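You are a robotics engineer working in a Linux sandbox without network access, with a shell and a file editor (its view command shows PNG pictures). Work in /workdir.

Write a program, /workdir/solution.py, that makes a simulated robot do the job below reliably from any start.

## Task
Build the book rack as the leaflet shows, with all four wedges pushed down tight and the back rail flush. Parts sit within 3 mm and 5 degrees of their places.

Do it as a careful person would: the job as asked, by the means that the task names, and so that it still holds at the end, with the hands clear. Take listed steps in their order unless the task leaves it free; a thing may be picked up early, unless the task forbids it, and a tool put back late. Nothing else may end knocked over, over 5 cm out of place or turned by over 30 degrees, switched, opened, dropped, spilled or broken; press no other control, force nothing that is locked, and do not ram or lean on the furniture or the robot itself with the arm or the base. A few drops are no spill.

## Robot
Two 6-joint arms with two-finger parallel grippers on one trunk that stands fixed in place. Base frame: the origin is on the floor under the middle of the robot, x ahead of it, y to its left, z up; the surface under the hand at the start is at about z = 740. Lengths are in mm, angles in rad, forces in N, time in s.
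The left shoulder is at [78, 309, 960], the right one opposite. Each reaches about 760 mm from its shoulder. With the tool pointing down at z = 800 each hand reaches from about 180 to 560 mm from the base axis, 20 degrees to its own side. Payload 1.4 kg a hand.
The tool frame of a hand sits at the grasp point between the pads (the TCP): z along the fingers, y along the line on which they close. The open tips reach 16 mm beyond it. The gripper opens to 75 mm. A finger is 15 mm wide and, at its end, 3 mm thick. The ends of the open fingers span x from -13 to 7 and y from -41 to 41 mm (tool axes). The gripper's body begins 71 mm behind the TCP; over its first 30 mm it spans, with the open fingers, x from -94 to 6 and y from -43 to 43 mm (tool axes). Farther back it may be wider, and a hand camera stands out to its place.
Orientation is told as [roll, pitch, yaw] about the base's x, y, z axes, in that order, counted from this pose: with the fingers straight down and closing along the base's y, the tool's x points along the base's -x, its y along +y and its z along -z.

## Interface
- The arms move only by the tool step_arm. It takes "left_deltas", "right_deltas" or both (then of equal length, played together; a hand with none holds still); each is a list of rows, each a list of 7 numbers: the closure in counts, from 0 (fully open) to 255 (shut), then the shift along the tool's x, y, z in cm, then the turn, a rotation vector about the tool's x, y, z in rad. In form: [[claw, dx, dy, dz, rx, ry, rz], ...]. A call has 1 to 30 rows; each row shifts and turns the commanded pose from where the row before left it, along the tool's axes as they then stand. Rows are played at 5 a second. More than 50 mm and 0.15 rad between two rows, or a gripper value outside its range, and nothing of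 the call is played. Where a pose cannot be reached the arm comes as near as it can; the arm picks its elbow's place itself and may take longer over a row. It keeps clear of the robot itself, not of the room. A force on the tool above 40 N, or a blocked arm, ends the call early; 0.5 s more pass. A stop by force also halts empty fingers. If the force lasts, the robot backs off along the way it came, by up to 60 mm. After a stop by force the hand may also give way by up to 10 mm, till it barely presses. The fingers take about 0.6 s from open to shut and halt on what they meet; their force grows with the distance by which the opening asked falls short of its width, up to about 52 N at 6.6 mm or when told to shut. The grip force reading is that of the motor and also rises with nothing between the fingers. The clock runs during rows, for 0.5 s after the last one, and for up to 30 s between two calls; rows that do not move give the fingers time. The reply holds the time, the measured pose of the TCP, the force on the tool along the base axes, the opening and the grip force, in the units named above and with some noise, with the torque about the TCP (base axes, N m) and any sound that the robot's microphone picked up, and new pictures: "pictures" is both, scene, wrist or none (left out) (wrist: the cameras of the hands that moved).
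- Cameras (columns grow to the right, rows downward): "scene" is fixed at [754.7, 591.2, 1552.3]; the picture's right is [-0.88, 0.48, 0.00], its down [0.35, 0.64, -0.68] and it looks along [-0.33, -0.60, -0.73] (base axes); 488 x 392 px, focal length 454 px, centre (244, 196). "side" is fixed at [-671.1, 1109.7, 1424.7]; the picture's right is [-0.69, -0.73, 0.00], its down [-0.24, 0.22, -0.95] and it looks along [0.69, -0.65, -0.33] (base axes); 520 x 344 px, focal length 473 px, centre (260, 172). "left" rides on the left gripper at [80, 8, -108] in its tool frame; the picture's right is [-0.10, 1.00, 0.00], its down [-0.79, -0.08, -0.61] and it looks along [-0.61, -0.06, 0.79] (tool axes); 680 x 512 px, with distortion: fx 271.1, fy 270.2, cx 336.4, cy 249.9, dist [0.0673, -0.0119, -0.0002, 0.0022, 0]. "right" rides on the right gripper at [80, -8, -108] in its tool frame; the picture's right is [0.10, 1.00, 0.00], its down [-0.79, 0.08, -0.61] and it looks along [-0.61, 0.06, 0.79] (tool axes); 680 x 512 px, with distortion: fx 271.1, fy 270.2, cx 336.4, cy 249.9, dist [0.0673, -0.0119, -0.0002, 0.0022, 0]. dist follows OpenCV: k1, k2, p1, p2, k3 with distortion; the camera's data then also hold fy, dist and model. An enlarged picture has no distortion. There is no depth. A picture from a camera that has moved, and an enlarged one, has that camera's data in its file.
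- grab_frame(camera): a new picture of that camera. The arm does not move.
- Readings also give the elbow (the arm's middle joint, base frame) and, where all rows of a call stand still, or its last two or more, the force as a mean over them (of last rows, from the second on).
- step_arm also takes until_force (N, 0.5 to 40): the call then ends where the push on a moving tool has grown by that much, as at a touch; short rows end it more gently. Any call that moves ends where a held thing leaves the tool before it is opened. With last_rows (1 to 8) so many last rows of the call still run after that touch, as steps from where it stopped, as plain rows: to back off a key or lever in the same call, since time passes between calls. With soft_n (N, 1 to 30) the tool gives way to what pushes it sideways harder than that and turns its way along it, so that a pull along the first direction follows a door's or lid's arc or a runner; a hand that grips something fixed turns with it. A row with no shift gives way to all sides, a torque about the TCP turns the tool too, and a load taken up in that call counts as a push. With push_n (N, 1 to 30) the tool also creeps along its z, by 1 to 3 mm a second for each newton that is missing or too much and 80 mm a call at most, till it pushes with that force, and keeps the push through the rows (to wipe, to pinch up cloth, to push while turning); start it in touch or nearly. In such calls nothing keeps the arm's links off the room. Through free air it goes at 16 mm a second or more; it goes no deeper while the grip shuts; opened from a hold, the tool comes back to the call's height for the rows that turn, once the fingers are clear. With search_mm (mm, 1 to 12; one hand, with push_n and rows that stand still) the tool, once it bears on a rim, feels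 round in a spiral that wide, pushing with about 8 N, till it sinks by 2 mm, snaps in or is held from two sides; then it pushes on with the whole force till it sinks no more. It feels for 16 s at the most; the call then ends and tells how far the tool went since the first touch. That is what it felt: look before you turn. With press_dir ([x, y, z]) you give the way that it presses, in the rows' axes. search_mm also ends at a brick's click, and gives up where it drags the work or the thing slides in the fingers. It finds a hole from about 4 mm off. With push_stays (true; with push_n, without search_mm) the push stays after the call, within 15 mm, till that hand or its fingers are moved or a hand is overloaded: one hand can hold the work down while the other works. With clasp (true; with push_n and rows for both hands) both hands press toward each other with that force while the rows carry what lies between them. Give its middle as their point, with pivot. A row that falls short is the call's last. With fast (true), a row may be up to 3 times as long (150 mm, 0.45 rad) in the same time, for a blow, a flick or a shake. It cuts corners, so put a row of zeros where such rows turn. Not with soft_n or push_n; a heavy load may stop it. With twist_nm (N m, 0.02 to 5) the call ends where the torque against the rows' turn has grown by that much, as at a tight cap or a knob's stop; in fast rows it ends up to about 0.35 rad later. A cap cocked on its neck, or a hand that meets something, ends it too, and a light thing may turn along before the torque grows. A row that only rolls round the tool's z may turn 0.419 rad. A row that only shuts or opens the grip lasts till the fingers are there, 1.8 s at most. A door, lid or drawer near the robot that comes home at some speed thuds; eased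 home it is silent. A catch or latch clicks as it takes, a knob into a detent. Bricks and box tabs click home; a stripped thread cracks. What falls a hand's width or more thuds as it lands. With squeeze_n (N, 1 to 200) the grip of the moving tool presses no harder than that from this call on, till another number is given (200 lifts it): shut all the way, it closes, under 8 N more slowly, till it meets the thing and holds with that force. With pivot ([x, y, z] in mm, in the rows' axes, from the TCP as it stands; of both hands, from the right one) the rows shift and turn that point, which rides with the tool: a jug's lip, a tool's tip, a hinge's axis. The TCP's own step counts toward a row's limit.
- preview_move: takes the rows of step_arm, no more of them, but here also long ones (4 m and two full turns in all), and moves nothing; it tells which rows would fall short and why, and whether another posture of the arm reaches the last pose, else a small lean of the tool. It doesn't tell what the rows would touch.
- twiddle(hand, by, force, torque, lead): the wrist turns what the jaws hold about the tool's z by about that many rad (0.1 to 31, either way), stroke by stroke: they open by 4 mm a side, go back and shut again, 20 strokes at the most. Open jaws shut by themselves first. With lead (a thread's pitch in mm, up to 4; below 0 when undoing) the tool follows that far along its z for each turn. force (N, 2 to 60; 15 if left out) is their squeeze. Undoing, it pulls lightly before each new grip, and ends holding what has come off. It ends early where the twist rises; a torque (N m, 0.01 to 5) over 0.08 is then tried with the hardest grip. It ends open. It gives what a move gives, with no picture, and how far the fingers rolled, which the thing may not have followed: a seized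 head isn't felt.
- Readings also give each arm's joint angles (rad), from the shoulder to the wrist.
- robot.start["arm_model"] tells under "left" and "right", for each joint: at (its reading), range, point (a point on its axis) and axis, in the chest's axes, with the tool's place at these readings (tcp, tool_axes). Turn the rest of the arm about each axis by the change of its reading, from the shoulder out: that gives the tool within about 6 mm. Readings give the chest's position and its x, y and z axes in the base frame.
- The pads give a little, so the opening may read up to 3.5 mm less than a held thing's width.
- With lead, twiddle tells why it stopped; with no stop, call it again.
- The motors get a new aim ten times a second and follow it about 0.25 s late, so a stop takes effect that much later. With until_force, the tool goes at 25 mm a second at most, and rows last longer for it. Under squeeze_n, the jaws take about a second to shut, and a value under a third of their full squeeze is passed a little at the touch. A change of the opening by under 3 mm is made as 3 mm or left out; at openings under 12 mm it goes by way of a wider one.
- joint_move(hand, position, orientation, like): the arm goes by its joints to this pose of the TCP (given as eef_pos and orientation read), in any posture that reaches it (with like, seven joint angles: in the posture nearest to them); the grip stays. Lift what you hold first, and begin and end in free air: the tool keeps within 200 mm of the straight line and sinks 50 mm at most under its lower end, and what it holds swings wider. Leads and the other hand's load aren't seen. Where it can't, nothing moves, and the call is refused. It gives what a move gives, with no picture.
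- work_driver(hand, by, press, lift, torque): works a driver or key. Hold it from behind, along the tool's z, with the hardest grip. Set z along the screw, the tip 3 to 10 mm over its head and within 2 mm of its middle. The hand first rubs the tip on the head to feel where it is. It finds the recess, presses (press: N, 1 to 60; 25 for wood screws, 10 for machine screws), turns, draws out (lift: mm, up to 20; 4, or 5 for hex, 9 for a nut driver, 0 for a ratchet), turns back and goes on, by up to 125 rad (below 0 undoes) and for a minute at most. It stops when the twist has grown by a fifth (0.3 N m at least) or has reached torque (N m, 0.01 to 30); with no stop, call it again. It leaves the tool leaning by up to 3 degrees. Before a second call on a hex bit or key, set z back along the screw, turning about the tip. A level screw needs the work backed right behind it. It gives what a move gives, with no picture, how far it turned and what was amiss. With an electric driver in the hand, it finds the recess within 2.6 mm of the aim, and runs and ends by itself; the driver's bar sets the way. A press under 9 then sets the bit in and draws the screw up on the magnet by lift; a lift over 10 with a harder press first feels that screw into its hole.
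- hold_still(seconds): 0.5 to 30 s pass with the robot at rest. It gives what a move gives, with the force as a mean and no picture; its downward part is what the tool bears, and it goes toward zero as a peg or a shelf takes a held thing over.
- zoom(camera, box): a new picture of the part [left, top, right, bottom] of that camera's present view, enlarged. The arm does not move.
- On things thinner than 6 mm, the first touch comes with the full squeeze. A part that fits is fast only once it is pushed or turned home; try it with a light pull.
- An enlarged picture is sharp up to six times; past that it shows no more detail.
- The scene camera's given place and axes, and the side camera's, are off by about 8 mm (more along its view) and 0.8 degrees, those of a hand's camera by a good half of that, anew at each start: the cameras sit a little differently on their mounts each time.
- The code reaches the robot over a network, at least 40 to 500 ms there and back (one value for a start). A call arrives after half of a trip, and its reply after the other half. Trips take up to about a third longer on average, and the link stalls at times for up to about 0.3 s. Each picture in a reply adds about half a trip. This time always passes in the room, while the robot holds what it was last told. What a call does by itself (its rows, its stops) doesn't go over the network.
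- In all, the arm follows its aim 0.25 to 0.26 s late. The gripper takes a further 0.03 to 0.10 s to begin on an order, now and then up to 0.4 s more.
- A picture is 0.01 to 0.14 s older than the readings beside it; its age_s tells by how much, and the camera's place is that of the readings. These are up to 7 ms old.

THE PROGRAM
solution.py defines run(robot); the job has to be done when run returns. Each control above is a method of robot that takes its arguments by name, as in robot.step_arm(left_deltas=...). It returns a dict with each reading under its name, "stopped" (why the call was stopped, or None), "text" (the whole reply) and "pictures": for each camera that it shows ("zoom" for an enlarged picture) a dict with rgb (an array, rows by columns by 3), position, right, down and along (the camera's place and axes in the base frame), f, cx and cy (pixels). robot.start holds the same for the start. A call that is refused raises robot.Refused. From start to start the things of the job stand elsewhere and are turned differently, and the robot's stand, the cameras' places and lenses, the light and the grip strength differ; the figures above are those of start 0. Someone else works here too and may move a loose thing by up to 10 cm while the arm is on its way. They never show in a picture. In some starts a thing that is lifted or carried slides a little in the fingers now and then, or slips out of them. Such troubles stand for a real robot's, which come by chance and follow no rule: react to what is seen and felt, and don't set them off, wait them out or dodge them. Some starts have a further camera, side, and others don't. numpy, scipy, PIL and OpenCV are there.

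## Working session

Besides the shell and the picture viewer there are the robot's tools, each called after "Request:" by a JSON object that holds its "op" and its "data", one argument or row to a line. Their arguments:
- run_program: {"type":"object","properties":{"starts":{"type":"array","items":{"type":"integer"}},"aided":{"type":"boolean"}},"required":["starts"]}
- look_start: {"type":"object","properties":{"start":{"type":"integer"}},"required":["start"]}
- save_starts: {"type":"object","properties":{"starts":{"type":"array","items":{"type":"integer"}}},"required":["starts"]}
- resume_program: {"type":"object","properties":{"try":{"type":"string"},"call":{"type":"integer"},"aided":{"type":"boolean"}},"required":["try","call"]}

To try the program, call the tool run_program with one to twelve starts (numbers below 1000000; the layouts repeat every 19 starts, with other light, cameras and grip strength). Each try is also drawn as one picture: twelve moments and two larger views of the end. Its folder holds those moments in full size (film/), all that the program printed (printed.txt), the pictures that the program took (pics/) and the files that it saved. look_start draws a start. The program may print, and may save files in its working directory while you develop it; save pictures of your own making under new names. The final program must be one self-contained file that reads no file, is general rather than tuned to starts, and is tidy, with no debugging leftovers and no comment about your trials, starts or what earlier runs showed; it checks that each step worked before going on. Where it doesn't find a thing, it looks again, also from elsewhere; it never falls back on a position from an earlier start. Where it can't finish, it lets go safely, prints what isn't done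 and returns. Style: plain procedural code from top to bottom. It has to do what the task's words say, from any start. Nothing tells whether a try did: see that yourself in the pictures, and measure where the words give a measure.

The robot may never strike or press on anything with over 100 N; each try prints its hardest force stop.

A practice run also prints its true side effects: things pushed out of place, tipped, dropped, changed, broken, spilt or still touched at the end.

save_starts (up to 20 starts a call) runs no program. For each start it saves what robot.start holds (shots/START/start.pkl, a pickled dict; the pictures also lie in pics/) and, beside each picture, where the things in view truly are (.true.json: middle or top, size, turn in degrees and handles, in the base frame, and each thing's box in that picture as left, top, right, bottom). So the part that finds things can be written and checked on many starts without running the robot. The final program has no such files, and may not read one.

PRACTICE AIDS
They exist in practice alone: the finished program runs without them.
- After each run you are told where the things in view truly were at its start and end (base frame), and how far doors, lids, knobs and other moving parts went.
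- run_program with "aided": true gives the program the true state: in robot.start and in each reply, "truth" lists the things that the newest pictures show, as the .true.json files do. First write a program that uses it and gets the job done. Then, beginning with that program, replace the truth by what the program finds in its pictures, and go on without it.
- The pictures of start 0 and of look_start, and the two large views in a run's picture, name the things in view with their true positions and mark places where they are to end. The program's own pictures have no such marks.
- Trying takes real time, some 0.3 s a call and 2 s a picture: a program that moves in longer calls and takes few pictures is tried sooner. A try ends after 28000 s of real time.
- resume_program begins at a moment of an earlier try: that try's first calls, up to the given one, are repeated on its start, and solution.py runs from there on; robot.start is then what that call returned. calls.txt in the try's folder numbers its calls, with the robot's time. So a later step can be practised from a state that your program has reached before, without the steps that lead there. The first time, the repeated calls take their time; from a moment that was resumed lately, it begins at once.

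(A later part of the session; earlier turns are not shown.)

```bash
cd /workdir; cat src/a_geo.py src/b_arm.py src/c_filter.py
```

```text
"""Builds the book rack: shelf, two end boards, four wedges, divider, back rail.

The arms are soft and their readings are some degrees off, so a Kalman filter holds the pose of every
part, camera and arm. Each picture corrects it by matching the edges of the parts' known shapes.
Lengths are in mm. A pose is a 4 x 4 matrix, a twist is (shift, rotation vector).
"""
import cv2
import numpy as np
from numpy.linalg import inv, norm, solve
from scipy.spatial.transform import Rotation

TABLE = 740.0
DEG = np.pi / 180
HANDS = ("left", "right")
SIDE = {"left": 1, "right": -1}
OTHER = {"left": "right", "right": "left"}


class Trouble(Exception):
    """A step did not work out."""


# ---------------------------------------------------------------- poses

def pose(axes, place):
    M = np.eye(4)
    M[:3, :3], M[:3, 3] = axes, place
    return M


def shift(x=0.0, y=0.0, z=0.0):
    return pose(np.eye(3), (x, y, z))


def turn(x=0.0, y=0.0, z=0.0):
    """The pose of a rotation vector given in degrees."""
    return expo(np.array([0, 0, 0, x, y, z]) * DEG)


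def skew(w):
    return np.array([[0, -w[2], w[1]], [w[2], 0, -w[0]], [-w[1], w[0], 0]])


def expo(twist):
    a, W = norm(twist[3:]) + 1e-5, skew(twist[3:])
    b, c = (1 - np.cos(a)) / a ** 2, (a - np.sin(a)) / a ** 3
    return pose(cv2.Rodrigues(np.array(twist[3:], float))[0], (np.eye(3) + b * W + c * W @ W) @ twist[:3])


def rotvec(M):
    return Rotation.from_matrix(M[:3, :3]).as_rotvec()


def twist_of(M):
    w = rotvec(M)
    W = skew(w)
    return np.r_[(np.eye(3) - W / 2 + W @ W / 12) @ M[:3, 3], w]


def adjoint(M):
    A = np.zeros((6, 6))
    A[:3, :3] = A[3:, 3:] = M[:3, :3]
    A[:3, 3:] = skew(M[:3, 3]) @ M[:3, :3]
    return A


def apply(M, points):
    return np.asarray(points) @ M[:3, :3].T + M[:3, 3]


def blend(A, B, share):
    """The pose that lies this share of the straight way from A to B."""
    axes = A[:3, :3] @ Rotation.from_rotvec(share * rotvec(inv(A) @ B)).as_matrix()
    return pose(axes, A[:3, 3] + share * (B[:3, 3] - A[:3, 3]))


def apart(A, B):
    """Distance in mm and angle in degrees between two poses."""
    return norm(A[:3, 3] - B[:3, 3]), norm(rotvec(inv(A) @ B)) / DEG


def yaw_of(M):
    return np.arctan2(-M[0, 1], M[1, 1]) / DEG


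# ---------------------------------------------------------------- shapes
# Axes of every part as it sits in the rack: x to the back, y along the shelf, z up from its lowest point.

def loft(*tubes):
    """Faces and edges of a solid. A tube is a row of cross-sections; the first is the outline, the others are holes."""
    outline = tubes[0]
    cap = np.cross(outline[0], np.roll(outline[0], -1, 0)).sum(0)
    sense = np.sign(cap @ (outline[-1, 0] - outline[0, 0]))
    cap = sense * cap / norm(cap)
    faces = [([t[0] for t in tubes], -cap), ([t[-1] for t in tubes], cap)]
    edges = []
    for t in tubes:
        u = np.roll(t, -1, 1)
        n = sense * np.cross(u[:-1] - t[:-1], t[1:] - t[:-1])
        n /= norm(n, axis=2, keepdims=True)
        for j in range(t.shape[1]):
            normals = [-cap, *n[:, j], cap]
            edges += [(t[i, j], u[i, j], normals[i], normals[i + 1]) for i in range(len(t))]
            for i in range(len(t) - 1):
                faces.append(([np.array([t[i, j], u[i, j], u[i + 1, j], t[i + 1, j]])], n[i, j]))
                edges.append((t[i, j], t[i + 1, j], n[i, j], n[i, j - 1]))
    return faces, edges


def prism(axes, low, high, outline, *holes):
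    """An anticlockwise outline in the plane of the first two axes, drawn out along the third."""
    E = np.eye(3)[["xyz".index(a) for a in axes]]
    loops = [outline] + [h[::-1] for h in holes]
    return loft(*[np.array([[(*p, level) for p in loop] for level in (low, high)]) @ E for loop in loops])


def rect(x0, x1, y0, y1):
    return [(x0, y0), (x1, y0), (x1, y1), (x0, y1)]


def block(x0, x1, y0, y1, z0, z1):
    return prism("xyz", z0, z1, rect(x0, x1, y0, y1))


def shape(solids, boxes=(), wooden=True):
    """Faces hide things, edges are matched in pictures, boxes and the points on the edges serve to keep clear."""
    edges = np.array([e for s in solids for e in s[1]])
    dots = np.vstack([np.linspace(a, b, int(norm(b - a) / 14) + 2) for a, b in edges[:, :2]])
    dots = dots[np.unique(np.round(dots / 5), axis=0, return_index=True)[1]]
    return {"faces": [f for s in solids for f in s[0]], "edges": edges, "dots": dots,
            "boxes": np.array(boxes, float).reshape(-1, 3, 2), "wooden": wooden}


def joined(*placed):
    """One shape out of several, each shifted to its place."""
    solids = [([([loop + M[:3, 3] for loop in loops], n) for loops, n in s["faces"]], s["edges"] + np.outer((1, 1, 0, 0), M[:3, 3]))
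              for s, M in placed]
    return shape(solids, np.vstack([s["boxes"] + M[:3, 3:] for s, M in placed]))


def shelf_shape():
    half = [(60, 110), (46, 110), (46, 153.5), (44.5, 155), (19.5, 155), (18, 153.5), (18, 110)]
    end = half + [(-x, y) for x, y in half[::-1]]
    holes = [rect(x - 5.45, x + 5.45, y - 8.25, y + 8.25) for x in (-32, 32) for y in (-131, 131)]
    plate = prism("xyz", 25, 39, end + [(-x, -y) for x, y in end], rect(-25.5, 25.5, -6.4, 6.4), *holes)
    runners = [block(x - 6, x + 6, -110, 110, 0, 25) for x in (-49.5, 49.5)]
    return shape([plate] + runners, [(-60, 60, -110, 110, 0, 39), (-46, -18, -155, 155, 25, 39), (18, 46, -155, 155, 25, 39)])


def board_shape():
    outline = [(-66, 0), (66, 0), (66, 120), (56, 120), (56, 105.7), (42, 105.7), (42, 120), (27.5, 120), (-52, 97), (-66, 84)]
    boxes = [(x, 66, -7.5, 7.5, 0, z) for x, z in ((-66, 97), (-45, 104), (-20, 112), (5, 120))]
    return shape([prism("xzy", -7.5, 7.5, outline, rect(17, 47, 23.2, 40), rect(-47, -17, 23.2, 40))], boxes)


def divider_shape():
    outline = [(-60, 11), (-25, 11), (-25, 0), (25, 0), (25, 11), (60, 11), (60, 91), (56, 91), (56, 77), (42, 77), (42, 91),
               (27.3, 91), (-45, 69), (-60, 56)]
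    return shape([prism("xzy", -6, 6, outline)], [(x, 60, -6, 6, 11, z) for x, z in ((-60, 70), (-35, 81), (0, 91))])


def rail_shape():
    notches = [p for y, w in ((-117.5, 8.5), (0, 6.8), (117.5, 8.5)) for p in ((y - w, 0), (y - w, 14.5), (y + w, 14.5), (y + w, 0))]
    return shape([prism("yzx", -6, 6, [(-139, 0)] + notches + [(139, 0), (139, 28), (-139, 28)])], [(-6, 6, -139, 139, 0, 28)])


def finger_solid(side, gap=0.0):
    """A finger in the axes of the tool, from its tip to its base."""
    sizes = [(15.92, 1.52, 5.23, 0.46, 2.2), (14.71, -4.81, 5.97, 0.07, 2.88), (0.9, -17.16, 6.31, 0.08, 5.12),
             (-12.29, -28.96, 6.38, 0.85, 7.45), (-20.47, -36.4, 6.47, 1.34, 10.73), (-40.94, -54.78, 6.47, 2.6, 19.38),
             (-49.17, -68.03, 6.51, 3.11, 22.78), (-57, -94, 6.5, 3.5, 23.7), (-71, -94, 6.5, 3.5, 24)]
    return loft(np.array([[(x, side * (y + gap / 2), z) for x, y in rect(*size)] for z, *size in sizes]))


FINGERS = {side: shape([finger_solid(side)]) for side in (1, -1)}
OPEN_FINGERS = shape([finger_solid(1, 75), finger_solid(-1, 75)], wooden=False)
OPEN_FINGERS["edges"] = OPEN_FINGERS["edges"][OPEN_FINGERS["edges"][:, :2, 2].min(1) > -45]
LINK = shape([block(-45, 45, -45, 45, -15, 115)], [(-45, 45, -45, 45, -15, 115)])
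PALM_BOXES = [(-94, 6, -43, 43, -101, -66), (-74, -14, -30, 30, -200, -101)]
PALM = shape([block(*b) for b in PALM_BOXES + [(-14, 94, -12, 12, -122, -94)]], PALM_BOXES)
STAND_BOXES = [(-80, 80, -28, 28, 0, 17.3), (-80, 80, -668.5, -542, 0, 17.3), (-195, -155, -170, 30, 0, 27.3)]
STANDS = shape([block(*b) for b in STAND_BOXES], STAND_BOXES)
SHELF, BOARD, DIVIDER, RAIL = shelf_shape(), board_shape(), divider_shape(), rail_shape()
WEDGE = shape([prism("yzx", -5, 5, [(-5.7, 0), (5.7, 0), (10, 76), (-10, 76)])], [(-5, 5, -10, 10, 0, 76)])
WEDGES = ["wedge %d" % i for i in range(1, 5)]

# The kit as it comes: each part's shape and its place in the stands, counted from under the left board.
KIT = {"left board": (BOARD, shift(0, 0, 6)), "right board": (BOARD, shift(0, -570, 6)), "divider": (DIVIDER, shift(0, -640, 7.5)),
       **{name: (WEDGE, shift(-175, -145 + 50 * i, 4)) for i, name in enumerate(WEDGES)}}
FULL_STANDS = joined((STANDS, np.eye(4)), *KIT.values())


# ---------------------------------------------------------------- arm geometry

JOINTS = [0, 1, 3, 4, 5, 6]
JOINT_POINTS = np.array([[0, 0, 919], [20, 0, 960], [20, 0, 1224], [265, 0, 1284], [304.5, 0, 1210], [265, 0, 1174.7]])
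JOINT_AXES = np.array([[0, 0, 1], [0, 1, 0], [0, 1, 0], [0, 1, 0], [-1, 0, 0], [0, 0, -1.0]])
JOINT_ZERO = np.array([0, 0, 90, 90, 90, 0]) * DEG
JOINT_RANGE = np.array([[-2.58, 3.01], [-1.53, 2.05], [0.035, 3.05], [-1.536, 1.536], [0.035, 3.1], [-2.059, 2.059]])
DOWN = np.diag([-1.0, 1, -1, 1])
UPPER_ARM, FOREARM = 264.0, np.hypot(245, 60)


def forward(hand, q):
    """The tool's pose at these joint angles, each joint's twist, and a point on each joint."""
    M = shift(60, 300 * SIDE[hand])
    twists, points = np.zeros((6, 6)), np.zeros((6, 3))
    for i in range(6):
        axis = JOINT_AXES[i] * (1 if i in (1, 2, 3) else -SIDE[hand])
        points[i], along = apply(M, JOINT_POINTS[i]), M[:3, :3] @ axis
        twists[:, i] = np.r_[skew(points[i]) @ along, along]
        R = cv2.Rodrigues(axis * (q[i] - JOINT_ZERO[i]))[0]
        M = M @ pose(R, JOINT_POINTS[i] - R @ JOINT_POINTS[i])
    return M @ shift(221, 0, 1043.7) @ DOWN, twists, points


def inverse(hand, M):
    """Joint angles for a tool pose, and the room left to stretch the arm, in mm (below 0: out of reach)."""
    wrist = apply(M, (-44, 0, -166.3)) - (60, 300 * SIDE[hand], 960)
    swing = np.arctan2(wrist[1], wrist[0])
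    R = (turn(z=-swing / DEG) @ M @ DOWN)[:3, :3]
    pitch, roll, spin = np.arctan2(R[0, 2], R[2, 2]), -np.arcsin(np.clip(R[1, 2], -1, 1)), np.arctan2(R[1, 0], R[1, 1])
    out, up = np.hypot(*wrist[:2]) - 20 + 74 * np.sin(pitch), wrist[2] + 74 * np.cos(pitch)
    span = np.hypot(out, up)
    bend = np.arccos(np.clip((span ** 2 - UPPER_ARM ** 2 - FOREARM ** 2) / (2 * UPPER_ARM * FOREARM), -1, 1))
    shoulder = np.arctan2(out, up) - np.arctan2(FOREARM * np.sin(bend), UPPER_ARM + FOREARM * np.cos(bend))
    elbow = bend - np.arctan2(245, 60)
    s = SIDE[hand]
    return JOINT_ZERO + [-s * swing, shoulder, elbow, pitch - shoulder - elbow, s * roll, s * spin], UPPER_ARM + FOREARM - span


def reading(reply, hand):
    axes = Rotation.from_euler("xyz", reply[hand + "_orientation"]).as_matrix()
    return pose(axes, reply[hand + "_eef_pos"]) @ DOWN


# ---------------------------------------------------------------- what is known of the world
# Every thing has six unknowns: a pose on its parent, or for an arm the errors of its joint readings.

things = {}
arms = {}
session = {}


def spread(x, y, z, rx, ry, rz):
    """A covariance from standard deviations in mm and degrees."""
    return np.diag([x, y, z, rx * DEG, ry * DEG, rz * DEG]) ** 2


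def believe(name, cov, **facts):
    """Enters a thing or replaces what is known of it."""
    if name not in things:
        things[name] = {"at": slice(6 * len(things), 6 * len(things) + 6), "parent": None, "shape": None,
                        "play": np.zeros((6, 6))}
        session["cov"] = np.pad(session["cov"], (0, 6))
    things[name].update(facts)
    at = things[name]["at"]
    session["cov"][at, :] = session["cov"][:, at] = 0
    session["cov"][at, at] = cov


def doubt(name, cov, keep=1.0):
    """Adds doubt to a thing, after scaling the old doubt down to this share."""
    at = things[name]["at"]
    session["cov"][at, :] *= keep
    session["cov"][:, at] *= keep
    session["cov"][at, at] += cov


def frame(name):
    """A thing's pose in the room, and how its twist there depends on the unknowns."""
    if name is None:
        return np.eye(4), np.zeros((6, len(session["cov"])))
    if name in HANDS:
        base, J = frame(name + " base")
        M, twists, _ = forward(name, arms[name]["q"] + joint_error(name))
        J[:, things[name + " offset"]["at"]] = J[:, things[name + " slack"]["at"]] = adjoint(base) @ twists
        return base @ M, J
    M, J = frame(things[name]["parent"])
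    M = M @ things[name]["pose"]
    J[:, things[name]["at"]] = adjoint(M)
    return M, J


def where(name):
    return frame(name)[0]


def joint_error(hand):
    return things[hand + " offset"]["angles"] + things[hand + " slack"]["angles"]


def relative(name, origin):
    """A thing's pose as seen from another, and how its own twist depends on the unknowns."""
    (M, J), (C, K) = frame(name), frame(origin)
    return inv(C) @ M, adjoint(inv(M)) @ (J - K)


def correct(name, origin, best, information):
    """Kalman update: the thing stands at this pose as seen from the origin, on evidence of this weight."""
    J = relative(name, origin)[1]
    PJ = session["cov"] @ J.T
    S = J @ PJ
    for _ in range(2):
        step = PJ @ solve(S, twist_of(inv(relative(name, origin)[0]) @ best))
        for t in things.values():
            if "angles" in t:
                t["angles"] = t["angles"] + step[t["at"]]
            else:
                t["pose"] = t["pose"] @ expo(step[t["at"]])
    cov = session["cov"] - PJ @ solve(np.eye(6) + information @ S, information) @ PJ.T
    session["cov"] = (cov + cov.T) / 2


SLACK = np.diag(np.array([0.2, 0.12, 0.15, 0.2, 0.2, 0.2]) * DEG) ** 2


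def note_tool(hand, tool):
    """Takes in a reading of the tool's pose. The farther an arm has moved, the less is left of its passing errors."""
    q = inverse(hand, tool)[0]
    moved = max(0, norm(q - arms[hand]["q"]) - 0.002)
    keep = np.exp(-moved / 0.5 - 0.15 * min(1, moved / 0.01))
    things[hand + " slack"]["angles"] *= keep
    doubt(hand + " slack", SLACK * (1 - keep ** 2), keep)
    arms[hand]["q"] = q


def note(reply):
    for hand in HANDS:
        note_tool(hand, reading(reply, hand))
        arms[hand]["opening"] = reply[hand + "_opening"]
    return reply


def camera_pose(picture):
    u, _, v = np.linalg.svd(np.c_[picture["right"], picture["down"], picture["along"]])
    return pose(u @ v, picture["position"])


def begin(robot):
    """Sets up the arms and cameras from the first readings."""
    things.clear()
    arms.clear()
    start = robot.start
    session.update(robot=robot, cov=np.zeros((0, 0)), dice=np.random.default_rng(0), lenses={})
    for hand in HANDS:
        tool = reading(start, hand)
        arms[hand] = {"q": inverse(hand, tool)[0], "command": tool, "claw": 0, "holds": None,
                      "way": np.zeros(6), "lead": np.outer([-1, 1], [0.45, 1.4, 1.2, 1.2, 1.1, 0.8]) * DEG}
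        arms[hand]["aim"] = arms[hand]["q"]
        believe(hand + " base", spread(8, 8, 8, 0.4, 0.4, 0.4), pose=np.eye(4))
        believe(hand + " offset", np.diag(np.array([0.8, 0.8, 0.8, 3.5, 2, 2]) * DEG) ** 2, angles=np.zeros(6))
        believe(hand + " slack", SLACK, angles=np.zeros(6))
        mount = arms[hand]["mount"] = inv(tool) @ camera_pose(start["pictures"][hand])
        believe(hand + " camera", spread(3.5, 3.5, 7, 0.4, 0.4, 0.4), parent=hand, pose=mount)
    for name, picture in start["pictures"].items():
        session["lenses"][name] = {key: picture[key] for key in ("f", "cx", "cy")} | {"size": picture["rgb"].shape[1::-1]}
        if name not in HANDS:
            believe(name + " camera", spread(7, 7, 11, 0.7, 0.7, 0.7), pose=camera_pose(picture))
    note(start)
```

```bash
cd /workdir; cat src/d_vision.py
```

```text
# ---------------------------------------------------------------- seeing

TONES = np.array([[1 / 3, 1 / 3, 1 / 3], [1.73, -1.73, 0], [1, 1, -2]], np.float32)
FEW_MARKS, GOOD_FIT, SURE_FIT = 10, 0.5, 0.6
ON_TABLE = spread(3, 3, 0, 0, 0, 1.5)


def view_of(camera, picture):
    """A picture without distortion, as brightness, red against green and yellow against blue."""
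    K = np.array([[picture["f"], 0, picture["cx"] - 0.5], [0, picture.get("fy", picture["f"]), picture["cy"] - 0.5], [0, 0, 1]])
    rgb = np.ascontiguousarray(picture["rgb"])
    if "dist" in picture:
        lens, K = K, K @ np.diag([1.09, 1.09, 1])
        rgb = cv2.undistort(rgb, lens, np.array(picture["dist"], float), None, K)
    tones = np.log(rgb.astype(np.float32) + 12) @ TONES.T
    return {"camera": camera + " camera", "rgb": rgb, "K": K, "tones": cv2.GaussianBlur(tones, (0, 0), 0.8), "slopes": {},
            "log": [],  # DEV
            "robot": np.zeros(rgb.shape[:2], np.float32)}


def project(view, P):
    return P[..., :2] / np.maximum(P[..., 2:], 1) * np.diag(view["K"])[:2] + view["K"][:2, 2]


def across(view, P, D):
    """The unit normals, in the picture, of edges through the points P along D."""
    d = project(view, P + D) - project(view, P)
    return d[..., ::-1] * (-1, 1) / (norm(d, axis=-1, keepdims=True) + 1e-9)


def lookup(image, U):
    """The image's values at these pixels; zero outside of it."""
    flat = U.reshape(-1, U.shape[-2], 2).astype(np.float32)
    values = np.concatenate([cv2.remap(image, flat[i:i + 30000], None, cv2.INTER_LINEAR) for i in range(0, len(flat), 30000)])
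    return values.reshape(U.shape[:-1] + image.shape[2:])


def gripper_solids(tool, opening):
    return [(FINGERS[s], tool @ shift(y=s * opening / 2)) for s in (1, -1)] + [(PALM, tool)]


def link_solids(hand, q):
    """Rough boxes round the upper arm, the forearm and the wrist."""
    base = where(hand + " base")
    tool, twists, joints = forward(hand, q + joint_error(hand))
    joints, side = apply(base, [*joints[1:4], apply(tool, (-44, 0, -166))]), base[:3, :3] @ twists[3:, 1]
    return [(LINK, pose(np.c_[np.cross(side, b - a) / norm(b - a) * deep, side * wide, (b - a) / 100], a))
            for a, b, deep, wide in zip(joints, joints[1:], (1, 1, 1.4), (1, 1, 1.4))]


def robot_solids(hand):
    return gripper_solids(where(hand), arms[hand]["opening"]) + link_solids(hand, arms[hand]["q"])


def nearness(view, solids):
    """One over the depth of the nearest of these solids, at each pixel."""
    height, width = view["rgb"].shape[:2]
    K, camera = view["K"], inv(where(view["camera"]))
    near = np.zeros((height, width), np.float32)
    xs, ys = (np.arange(width) - K[0, 2]) / K[0, 0], (np.arange(height) - K[1, 2]) / K[1, 1]
    for solid, M in solids:
        M = camera @ M
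        for loops, normal in solid["faces"]:
            normal = M[:3, :3] @ normal
            level = normal @ apply(M, loops[0][0])
            if level > -1e-3:
                continue
            loops = [apply(M, loop) for loop in loops]
            if loops[0][:, 2].min() < 10:
                continue
            U = [project(view, loop) for loop in loops]
            (x0, y0), (x1, y1) = np.maximum(U[0].min(0), 0).astype(int), np.minimum(U[0].max(0) + 2, (width, height)).astype(int)
            if x1 > x0 and y1 > y0:
                inside = np.zeros((y1 - y0, x1 - x0), np.uint8)
                cv2.fillPoly(inside, [np.round((u - (x0, y0)) * 16).astype(np.int32) for u in U], 1, shift=4)
                plane = (normal[0] * xs[x0:x1] + normal[1] * ys[y0:y1, None] + normal[2]) / level
                near[y0:y1, x0:x1] = np.maximum(near[y0:y1, x0:x1], np.minimum(plane, 1 / loops[0][:, 2].min()) * inside)
    return near


def parts():
    return [name for name, t in things.items() if t["shape"] is not None]


def marks_on(solid, counts):
    """Points spread over a shape's edges, so many on each, with the edge's direction, faces and number."""
    E = solid["edges"]
    edge = np.repeat(np.arange(len(E)), counts)
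    share = (np.arange(len(edge)) - np.repeat(np.cumsum(counts) - counts, counts) + 0.5) / counts[edge]
    along = (E[:, 1] - E[:, 0])[edge]
    return {"point": E[edge, 0] + along * share[:, None], "along": along / norm(along, axis=1, keepdims=True),
            "faces": E[edge, 2:], "edge": edge}


def pick(marks, chosen):
    return {key: values[chosen] for key, values in marks.items()}


def visible_marks(view, solid, M, near):
    """The marks on the outlines and creases of a shape at M, in the camera's axes, that nothing hides.

    Where a mark has bare table on one side, "wood" tells on which side of it the part lies."""
    E = solid["edges"]
    A, B = apply(M, E[:, 0]), apply(M, E[:, 1])
    front = np.einsum("efi,ei->ef", E[:, 2:] @ M[:3, :3].T, A) < 0
    shows = (front[:, 0] != front[:, 1]) | (front[:, 0] & (np.sum(E[:, 2] * E[:, 3], 1) < 0.6))
    shows &= np.minimum(A[:, 2], B[:, 2]) > 20
    marks = marks_on(solid, np.minimum(norm(project(view, A) - project(view, B), axis=1) / 6 + 0.3, 150).astype(int) * shows)
    P = apply(M, marks["point"])
    U = project(view, P)
    inside = (U > 4).all(1) & (U < np.array(near.shape[::-1]) - 5).all(1)
    N = across(view, P, marks["along"] @ M[:3, :3].T)

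    def near_at(offset):
        V = np.round(U + offset * N).astype(int) * inside[:, None]
        return near[V[:, 1], V[:, 0]]

    marks["wood"] = ((near_at(2) > 0).astype(int) - (near_at(-2) > 0)) * solid["wooden"]
    return pick(marks, inside & (near_at(0) < 1 / (P[:, 2] - 1.5)))


def edge_score(view, marks, poses, blur):
    """For each pose in the camera's axes, how strongly the picture shows edges where the marks fall."""
    if blur not in view["slopes"]:
        tones = cv2.GaussianBlur(view["tones"], (0, 0), blur)
        gx, gy = cv2.Sobel(tones, -1, 1, 0) * blur, cv2.Sobel(tones, -1, 0, 1) * blur
        view["slopes"][blur] = np.dstack([(gx * gx).sum(2), 2 * (gx * gy).sum(2), (gy * gy).sum(2)]) * (view["robot"] == 0)[..., None]
    scores = []
    for i in range(0, len(poses), 1000):
        axes, place = poses[i:i + 1000, :3, :3].transpose(0, 2, 1), poses[i:i + 1000, None, :3, 3]
        P = marks["point"] @ axes + place
        N, T = across(view, P, marks["along"] @ axes), lookup(view["slopes"][blur], project(view, P))
        slope = np.sqrt(np.abs(T[..., 0] * N[..., 0] ** 2 + T[..., 1] * N[..., 0] * N[..., 1] + T[..., 2] * N[..., 1] ** 2))
        front = np.minimum(*[np.sum(marks["faces"][:, k] @ axes * P, 2) for k in (0, 1)]) < 0
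        scores.append((np.minimum(slope, 1.5) * front).sum(1))
    return np.concatenate(scores)


def scatter(poses, cov, count):
    """Random poses round these."""
    dice = session["dice"]
    twists = dice.multivariate_normal(np.zeros(6), cov, count, method="eigh", check_valid="ignore")
    steps = np.tile(np.eye(4), (count, 1, 1))
    steps[:, :3, :3] = Rotation.from_rotvec(twists[:, 3:]).as_matrix()
    steps[:, :3, 3] = twists[:, :3] + np.cross(twists[:, 3:], twists[:, :3]) / 2
    return np.concatenate([poses, poses[dice.integers(len(poses), size=count)] @ steps])


def climb(view, marks, poses, cov, blurs):
    """The best pose among these and ever closer random ones round the best."""
    marks = pick(marks, session["dice"].permutation(len(marks["edge"]))[:160])
    for blur in blurs:
        poses = poses[np.argsort(-edge_score(view, marks, poses, blur))[:12]]
        cov = cov / 7
        best, poses = poses[0], scatter(poses, cov, 700)
    return best


def nearest_edges(view, U, N, wood, reach):
    """How far along its normal each mark lies from the likeliest edge within reach, and that edge's strength."""
    steps = np.arange(-reach - 2, reach + 3)
    grid = U[:, None, None] + N[:, None, None] * steps[:, None] + (N[:, ::-1] * (-1, 1))[:, None, None] * np.array([-2, 0, 2])[:, None, None]
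    line = lookup(view["tones"], grid).mean(1)
    change = line[:, 2:] - line[:, :-2]
    slope = norm(change, axis=2) * np.where(wood[:, None] == 0, 1, np.clip(wood[:, None] * change[..., 1] / 0.06, 0, 1))
    before, here, after = slope[:, :-2], slope[:, 1:-1], slope[:, 2:]
    merit = np.sqrt(here) * (here >= after) * (here > before) * np.exp(-(steps[2:-2] / reach) ** 2)
    at = np.arange(len(U)), merit.argmax(1)
    fine = 0.5 * (before[at] - after[at]) / np.minimum(before[at] - 2 * here[at] + after[at], -1e-6)
    return steps[2:-2][at[1]] + np.clip(fine, -0.5, 0.5), here[at] * (merit[at] > 0)


def pixel_rates(view, marks, M):
    """The marks' pixels and normals, and how far a twist of the thing moves each along its normal."""
    P = apply(M, marks["point"])
    N, f = across(view, P, marks["along"] @ M[:3, :3].T), view["K"][0, 0]
    rate = (np.c_[N, -np.sum(N * P[:, :2], 1) / P[:, 2]] * f / P[:, 2:]) @ M[:3, :3]
    return project(view, P), N, np.c_[rate, np.cross(marks["point"], rate)], f / P[:, 2]


def snap(view, marks, M, expected, cov):
    """Draws a pose onto the picture's edges. Gives it, the weight of the evidence and the share of marks that fit."""
    alike = 1 + 0.3 * (np.bincount(marks["edge"])[marks["edge"]] - 1)
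    for reach in (6, 5, 4, 3, 3, 3):
        U, N, rates, scale = pixel_rates(view, marks, M)
        miss, strength = nearest_edges(view, U, N, marks["wood"], reach)
        weight = np.clip(strength / 0.15, 0, 1) / (1 + (3 * miss / reach) ** 2) ** 2 / (0.3 ** 2 + (0.2 * scale) ** 2) / alike
        information = rates.T @ (rates * weight[:, None])
        pull = cov @ rates.T @ (weight * miss) - twist_of(inv(expected) @ M)
        M = M @ expo(solve(np.eye(6) + cov @ information, pull))
    return M, information, np.mean((np.abs(miss) < 1 + 0.3 * scale) & (strength > 0.07))


def match(view, name, close=np.zeros((6, 6)), enough=GOOD_FIT):
    """Fits one part in a view and corrects the filter. Gives the share of its edges that fit, or None if it is out of sight.

    close is the weight of what a search has already found in this view. A part may have been moved by its play."""
    solid, play, camera = things[name]["shape"], things[name]["play"], where(view["camera"])
    expected, J = relative(name, view["camera"])
    cov = J @ session["cov"] @ J.T
    others = np.maximum(view["robot"], nearness(view, [(things[n]["shape"], where(n)) for n in parts() if n != name]))

    def marks_at(M):
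        return visible_marks(view, solid, M, np.maximum(others, cv2.erode(nearness(view, [(solid, camera @ M)]), None)))

    marks = marks_at(expected)
    if len(marks["edge"]) < FEW_MARKS:
        return None
    rates, rough = pixel_rates(view, marks, expected)[2], solve(np.eye(6) + (cov + play) @ close, cov + play)
    blur = np.sqrt(np.percentile(np.sum(rates @ rough * rates, 1), 90))
    M, information, fit = snap(view, marks, expected, expected, cov + play)
    if blur > 1.5:
        count, blurs = (5000, (3, 2, 1.2, 1.2)) if blur > 8 else (1200, (1.2, 1.2, 1.2))
        guess = climb(view, marks, scatter(expected[None], rough * 1.5, count), rough, blurs)
        others_marks = marks_at(guess)
        if len(others_marks["edge"]) >= max(FEW_MARKS, len(marks["edge"]) / 2):
            second = snap(view, others_marks, guess, expected, cov + play)
            if second[2] > fit + 0.03:
                M, information, fit = second
    step = twist_of(inv(expected) @ M)
    evidence = information @ step + solve(cov + play, step)
    tight = solve(np.eye(6) + cov @ information, cov @ evidence)
    surprise = evidence @ (step - tight)
    view["log"].append((name, len(marks["edge"]), round(blur, 1), round(fit, 2), round(surprise), round(step @ solve(cov + play, step))))  # DEV
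    if step @ solve(cov + play, step) > 60:
        return 0.0
    if fit > enough and surprise > 15:
        doubt(name, play)
        correct(name, view["camera"], M, information)
    elif fit > enough:
        correct(name, view["camera"], M @ expo(tight - step), information)
    return fit


def match_all(view):
    """Fits every part, those that fill most of the picture first."""
    camera, empty = inv(where(view["camera"])), np.zeros_like(view["robot"])
    size = {n: len(visible_marks(view, things[n]["shape"], camera @ where(n), empty)["edge"]) for n in parts()}
    return {n: match(view, n) if size[n] >= FEW_MARKS else None for n in sorted(size, key=size.get, reverse=True)}


def mask_robot(view):
    view["robot"] = cv2.dilate(nearness(view, robot_solids("left") + robot_solids("right")), None, iterations=3)
    return view


def match_fingers(hand, picture):
    """Finds where the camera sits on a hand from the open fingers in its picture."""
    view = view_of(hand, picture)
    believe("fingers", spread(0.3, 0.3, 0.3, 0.05, 0.05, 0.05), parent=hand, pose=np.eye(4), shape=OPEN_FINGERS)
    fit = match(view, "fingers")
    things["fingers"]["shape"] = None
    session["view"] = view  # DEV
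    return fit is not None and fit > GOOD_FIT


def turned(rests, most=180, step=3):
    """These resting poses, turned every way about the upright."""
    return [turn(z=yaw) @ rest for rest in rests for yaw in np.arange(-most, most, step)]


def candidates(view, solid, rests, region):
    """The resting poses on a grid over the table at which the picture shows wood that no known part accounts for."""
    tones, camera = view["tones"], inv(where(view["camera"]))
    table = np.median(tones[tones[..., 1] <= np.percentile(tones[..., 1], 8)], 0)
    known = nearness(view, [(things[n]["shape"], where(n)) for n in parts()]) > 0
    wood = ((tones[..., 1] > table[1] + 0.33) & (tones[..., 2] > table[2] + 0.22) & ~known).astype(np.uint8)
    wood = cv2.dilate(cv2.morphologyEx(wood, cv2.MORPH_OPEN, None), None).astype(np.float32)
    wood = np.maximum(wood, 0.75 * known, dtype=np.float32)
    x, y = np.meshgrid(np.arange(*region[0], 6), np.arange(*region[1], 6))
    spots = np.c_[x.ravel(), y.ravel(), np.full(x.size, TABLE)].astype(np.float32)
    middles, halves = solid["boxes"].mean(2), np.diff(solid["boxes"])[..., 0] / 2
    cores = np.vstack([middles + np.maximum(halves - 6, 0) * (sx, sy, sz) for sx in (-1, 0, 1) for sy in (-1, -0.5, 0, 0.5, 1) for sz in (-1, 1)])
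    cores = session["dice"].permutation(np.unique(cores, axis=0))[:40]
    poses, seen_from = [], apply(camera, spots)
    for M in rests:
        left, offsets = np.arange(len(spots)), apply(M, cores) @ camera[:3, :3].T
        for count, least in ((2, 0.3), (6, 0.6), (len(cores), 0.82)):
            if len(left):
                left = left[lookup(wood, project(view, seen_from[left] + offsets[:count, None])).mean(0) > least]
        poses += [camera @ shift(*spot) @ M for spot in spots[left]]
    return session["dice"].permutation(poses)[:30000]


def find(view, name, solid, rests, region):
    """Searches a region of the table for a part in any of these resting poses, and enters it if it is there."""
    if name in things:
        things[name]["shape"] = None
    poses, camera = candidates(view, solid, rests, region), where(view["camera"])
    lengths = norm(solid["edges"][:, 1] - solid["edges"][:, 0], axis=1)
    marks = marks_on(solid, np.round(lengths * 160 / lengths.sum() + 0.1).astype(int))
    if len(poses):
        poses = poses[np.argsort(-edge_score(view, marks, poses, 2))]
    for _ in range(4):
        if not len(poses):
            break
        flat = adjoint(pose((camera @ poses[0])[:3, :3].T, (0, 0, 0)))
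        best = climb(view, marks, poses[:1], flat @ spread(10, 10, 0, 0, 0, 5) @ flat.T, (2, 2, 1.2, 1.2))
        believe(name, flat @ spread(50, 50, 0.2, 0.1, 0.1, 10) @ flat.T, parent=None, pose=camera @ best, shape=solid,
                play=flat @ ON_TABLE @ flat.T)
        if (match(view, name, inv(spread(3, 3, 3, 1, 1, 1)), SURE_FIT) or 0) > SURE_FIT:
            return True
        things[name]["shape"] = None
        poses = poses[norm(poses[:, :3, 3] - poses[0, :3, 3], axis=1) > 25]
    return False


def photograph(camera, middle=None, times=2.0):
    """A new view, enlarged round a point in the room if one is given."""
    robot, lens = session["robot"], session["lenses"][camera]
    if middle is None:
        picture = robot.grab_frame(camera=camera)["pictures"][camera]
    else:
        P, size = apply(inv(where(camera + " camera")), middle), np.array(lens["size"])
        half = size / (2 * times)
        U = np.clip(P[:2] / max(P[2], 1) * lens["f"] + (lens["cx"], lens["cy"]), half, size - half)
        picture = robot.zoom(camera=camera, box=[int(u) for u in (*(U - half), *(U + half))])["pictures"]["zoom"]
    if camera in HANDS:
        note_tool(camera, camera_pose(picture) @ inv(arms[camera]["mount"]))
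    return mask_robot(view_of(camera, picture))


def look(camera, middle=None, times=2.0):
    """Takes a picture and fits the parts in it. Gives the share of each part's edges that fit."""
    view = photograph(camera, middle, times)
    session["view"] = view  # DEV
    return match_all(view)
```

```bash
cd /workdir; cat src/e_motion.py src/f_steps.py
```

```text
# ---------------------------------------------------------------- moving

FRICTION = np.array([0.45, 1.4, 1.2, 1.2, 1.1, 0.8]) * DEG
UP = np.array([0, 0, 1.0])
# Room that the arms keep out of, counted from the stands: the leaflet behind, the other kit to the left, the wall to the right.
KEEP_OUT = np.array([(165, 450, -650, 50, 0, 40), (200, 450, -650, 50, 0, 280), (-220, 150, 215, 900, 0, 25),
                     (-220, 150, 420, 900, 0, 180), (-900, 500, -1200, -860, 0, 900)], float).reshape(-1, 3, 2)


def aimed(heading, lean):
    """The tool's axes when it leans so far from straight down, pointing toward this heading, its camera behind."""
    return turn(z=heading) @ turn(y=-lean) @ DOWN


def joints_for(hand, tool):
    """The joint readings at which the tool truly has this pose, kept within the joints' ranges."""
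    q = inverse(hand, inv(where(hand + " base")) @ tool)[0] - joint_error(hand)
    q[2] = max(q[2], 0.45)
    return np.clip(q, JOINT_RANGE[:, 0] + 0.035, JOINT_RANGE[:, 1] - 0.035)


def tool_at(hand, q):
    return where(hand + " base") @ forward(hand, q + joint_error(hand))[0]


def strain(hand, tool):
    """How near a pose is to the end of the arm's reach or of a joint's range: 0 is easy, over 1 is too near."""
    q, room = inverse(hand, inv(where(hand + " base")) @ tool)
    q = q - joint_error(hand)
    free = np.minimum(q - JOINT_RANGE[:, 0], JOINT_RANGE[:, 1] - q).min()
    return max(0, (0.35 - free) / 0.29, (60 - room) / 52, (q[2] - 2.5) / 0.3, (abs(q[0]) - 1.1) / 0.4, (abs(q[4] - np.pi / 2) - 0.9) / 0.4)


def obstacles(hand, leaving_out=()):
    """The boxes of all that an arm must not touch, each with its pose."""
    boxes = [(things[n]["shape"]["boxes"], where(n)) for n in parts() if n not in leaving_out and n != arms[hand]["holds"]]
    boxes += [(solid["boxes"] * norm(M[:3, :3], axis=0)[:, None], M / np.r_[norm(M[:3, :3], axis=0), 1])
              for solid, M in robot_solids(OTHER[hand]) if len(solid["boxes"])]
    return boxes + ([(KEEP_OUT, where("stands"))] if "stands" in parts() else [])


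def gap(dots, boxes):
    """The least distance from points in the room to boxes; below 0 inside one."""
    least = 200.0
    for b, M in boxes:
        out = np.abs(apply(inv(M), dots)[:, None] - b.mean(2)) - np.diff(b)[..., 0] / 2
        least = min(least, np.min(norm(np.maximum(out, 0), axis=2) + np.minimum(out.max(2), 0)))
    return least


def arm_dots(hand, q, opening):
    """Points all over an arm at these joint readings, and over what it holds."""
    tool, held = tool_at(hand, q), arms[hand]["holds"]
    solids = gripper_solids(tool, opening) + link_solids(hand, q)[1:]
    if held:
        solids.append((things[held]["shape"], tool @ things[held]["pose"]))
    return np.vstack([apply(M, solid["dots"]) for solid, M in solids])


def clearance(hand, q, opening, boxes):
    """How far an arm keeps from boxes; the table counts as 10 mm lower than it is."""
    dots = arm_dots(hand, q, opening)
    return min(gap(dots, boxes), dots[:, 2].min() - TABLE + 10)


def send(hand, commands, **options):
    """Plays joint commands as rows. Gives why the arm was stopped, or None."""
    arm, rows, poses = arms[hand], [], []
    last = arm["command"]
    for q in commands:
        goal, start = forward(hand, np.clip(q, JOINT_RANGE[:, 0] + 0.005, JOINT_RANGE[:, 1] - 0.005))[0], last
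        distance, angle = apart(start, goal)
        count = int(max(distance / 45, angle / 8)) + 1
        for i in range(count):
            step = inv(last) @ blend(start, goal, (i + 1) / count)
            move, twist = np.round(step[:3, 3] / 10, 2), np.round(rotvec(step), 3)
            last = last @ pose(cv2.Rodrigues(twist)[0], move * 10)
            rows.append([arm["claw"], *move.tolist(), *twist.tolist()])
            poses.append(last)
    for i in range(0, len(rows), 30):
        reply = note(session["robot"].step_arm(**{hand + "_deltas": rows[i:i + 30]}, **options))
        arm["command"] = poses[i:i + 30][-1]
        if reply["stopped"]:
            arm.update(command=reading(reply, hand), aim=arm["q"], way=np.zeros(6))
            return reply["stopped"]
    return None


def led(hand, path):
    """The commands that take the arm along these joint readings: each joint is led by as much as friction holds it back."""
    arm, commands = arms[hand], []
    for q in path:
        arm["way"], arm["aim"] = np.clip(arm["way"] + (q - arm["aim"]) / 0.001, -1, 1), q
        commands.append(q + arm["lead"].mean(0) + arm["way"] * np.diff(arm["lead"], axis=0)[0] / 2)
    return commands


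def rest(hand):
    """The commands that let the arm come to rest and then take the lead off."""
    arm = arms[hand]
    commands = led(hand, [arm["aim"]])
    arm["way"] = np.zeros(6)
    return commands + led(hand, [arm["aim"]])


def line(hand, stops, speed):
    """Joint readings along straight lines from the present aim through these tool poses, at so many mm a row."""
    path, start = [], tool_at(hand, arms[hand]["aim"])
    for stop in stops:
        distance, angle = apart(start, stop)
        count = int(max(distance, 4 * angle) / speed) + 1
        path += [joints_for(hand, blend(start, stop, (i + 1) / count)) for i in range(count)]
        start = stop
    return path


def glide(hand, *stops, speed=6):
    """Moves along straight lines."""
    return send(hand, led(hand, line(hand, stops, speed)) + rest(hand))


def route(hand, goal, level):
    """Joint readings that lead up to a level, across and down to the goal."""
    start = tool_at(hand, arms[hand]["aim"])
    over = [joints_for(hand, shift(z=max(0, level - M[2, 3])) @ M) for M in (start, goal)]
    stops, path = [arms[hand]["aim"], *over, joints_for(hand, goal)], [arms[hand]["aim"]]
    for a, b in zip(stops, stops[1:]):
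        if norm(b - a) > 1e-4:
            count = int(max(np.abs(b - a).max() / 0.075, apart(tool_at(hand, a), tool_at(hand, b))[0] / 22)) + 2
            path += [a + (b - a) * (1 - np.cos(np.pi * (i + 1) / count)) / 2 for i in range(count)]
    return path


def travel(hand, goal, margin=22):
    """Goes to a tool pose by the lowest way that keeps clear of everything."""
    boxes = obstacles(hand)
    lowest, options = min(goal[2, 3], where(hand)[2, 3]), []
    for lift in (0, 25, 50, 80, 110, 145, 180, 230):
        path = route(hand, goal, lowest + lift)
        tools = [tool_at(hand, q) for q in path]
        gaps = np.array([clearance(hand, q, arms[hand]["opening"], boxes) for q in path])
        ends = [gaps[k] - 2 + 0.15 * np.array([apart(M, tools[k])[0] for M in tools]) for k in (0, -1)]
        options.append((np.max(np.minimum(margin, np.minimum(*ends)) - gaps), lift, path))
        if options[-1][0] <= 0:
            break
    short, _, path = min(options, key=lambda option: option[0])
    if short > margin - 6:
        raise Trouble("the %s hand has no clear way" % hand)
    if send(hand, led(hand, path[1:]) + rest(hand)):
        raise Trouble("the %s hand was stopped on its way" % hand)


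def run_up(hand, goal, direction):
    """Joint readings that back off a little and come to a pose with every joint turning as it will for a move this way."""
    q = joints_for(hand, goal)
    way = np.where(joints_for(hand, shift(*direction) @ goal) >= q, 1, -1)
    return [q - way * FRICTION * share for share in (0.4, 0.8, 0.8, 0.79, 0.55, 0.3, 0.1, 0)]


def settle(hand, goal, direction=-UP, within=0.8):
    """Brings the tool to a pose in free air as exactly as it will go, learning the joints' friction."""
    arm = arms[hand]
    for _ in range(3):
        commands = led(hand, run_up(hand, goal, direction))
        side = (arm["way"] > 0).astype(int), np.arange(6)
        if send(hand, commands + commands[-1:] + rest(hand)):
            raise Trouble("the %s hand was stopped" % hand)
        arm["lead"][side] += 0.8 * np.clip(arm["aim"] - arm["q"], -FRICTION, FRICTION)
        session["dev"]("settle", hand, (arm["aim"] - arm["q"]) / DEG, apart(where(hand), goal))  # DEV
        distance, angle = apart(where(hand), goal)
        if distance < within and angle < within / 2:
            break


def relax(hand):
    """Takes the push off: the arm is to stay where it is."""
    arms[hand].update(aim=arms[hand]["q"], way=np.zeros(6))
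    send(hand, led(hand, [arms[hand]["q"]]))


def set_claw(hand, opening):
    arms[hand]["claw"] = int(np.clip(round(255 * (1 - opening / 75)), 0, 255))
    note(session["robot"].step_arm(**{hand + "_deltas": [[arms[hand]["claw"], 0, 0, 0, 0, 0, 0]] * 3}))


def park(hand):
    travel(hand, shift(250, 440 if hand == "left" else -295, 1000) @ aimed(0, 8))


def camera_toward(hand, target, heading, tilt, distance):
    """The tool pose from which the hand's camera sees a point past the fingers, looking so far from straight down."""
    axes = aimed(heading, tilt - 18)
    return shift(*target) @ axes @ shift(*-(arms[hand]["mount"][:3, 3] + distance * np.array([-np.sin(18 * DEG), 0, np.cos(18 * DEG)])))


# ---------------------------------------------------------------- getting to know the table

WORKSPACE = ((230, 740), (-520, 620))
UPRIGHT = [np.eye(4)]
IN_PLACE = spread(0.6, 0.6, 1, 1, 0.5, 0.5)


def find_kit(view):
    """Searches a view for whatever of the shelf, the stands and the rail is not yet known."""
    if "shelf" not in parts():
        find(view, "shelf", SHELF, turned(UPRIGHT, 90), WORKSPACE)
    if "stands" not in parts() and find(view, "stands", FULL_STANDS, turned(UPRIGHT, 30, 1), WORKSPACE):
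        things["stands"].update(shape=STANDS, play=np.zeros((6, 6)))
        for name, (solid, place) in KIT.items():
            believe(name, spread(0.6, 0.4, 0.4, 0.6, 0.3, 0.5), parent="stands", pose=place, shape=solid, play=IN_PLACE)
    if "stands" in parts() and "rail" not in parts():
        find(view, "rail", RAIL, turned(UPRIGHT, 90, 2), ((where("stands")[0, 3] - 245, 740), WORKSPACE[1]))
    return {"shelf", "stands", "rail"} <= set(parts())


def survey():
    start = session["robot"].start
    for hand in HANDS:
        if not match_fingers(hand, start["pictures"][hand]):
            raise Trouble("the %s camera does not show its fingers" % hand)
    for hand in HANDS:
        park(hand)
    if not find_kit(photograph("scene")):
        raise Trouble("the kit was not found")
    for hand in HANDS:
        s = SIDE[hand]
        shelf = where("shelf")[:3, 3]
        stand = apply(where("stands"), (-60, -300 + 240 * s, 0))
        toward = np.arctan2(shelf[1] - 300 * s, shelf[0] - 60) / DEG
        for target, heading, tilt, distance in ((shelf, toward, 42, 430), (stand, -20 * s, 45, 330), (shelf, toward - 35 * s, 48, 340)):
            goal = camera_toward(hand, target, heading, tilt, distance)
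            session["dev"]("view", hand, goal[:3, 3], strain(hand, goal))  # DEV
            travel(hand, goal)
            look(hand)
        park(hand)
```

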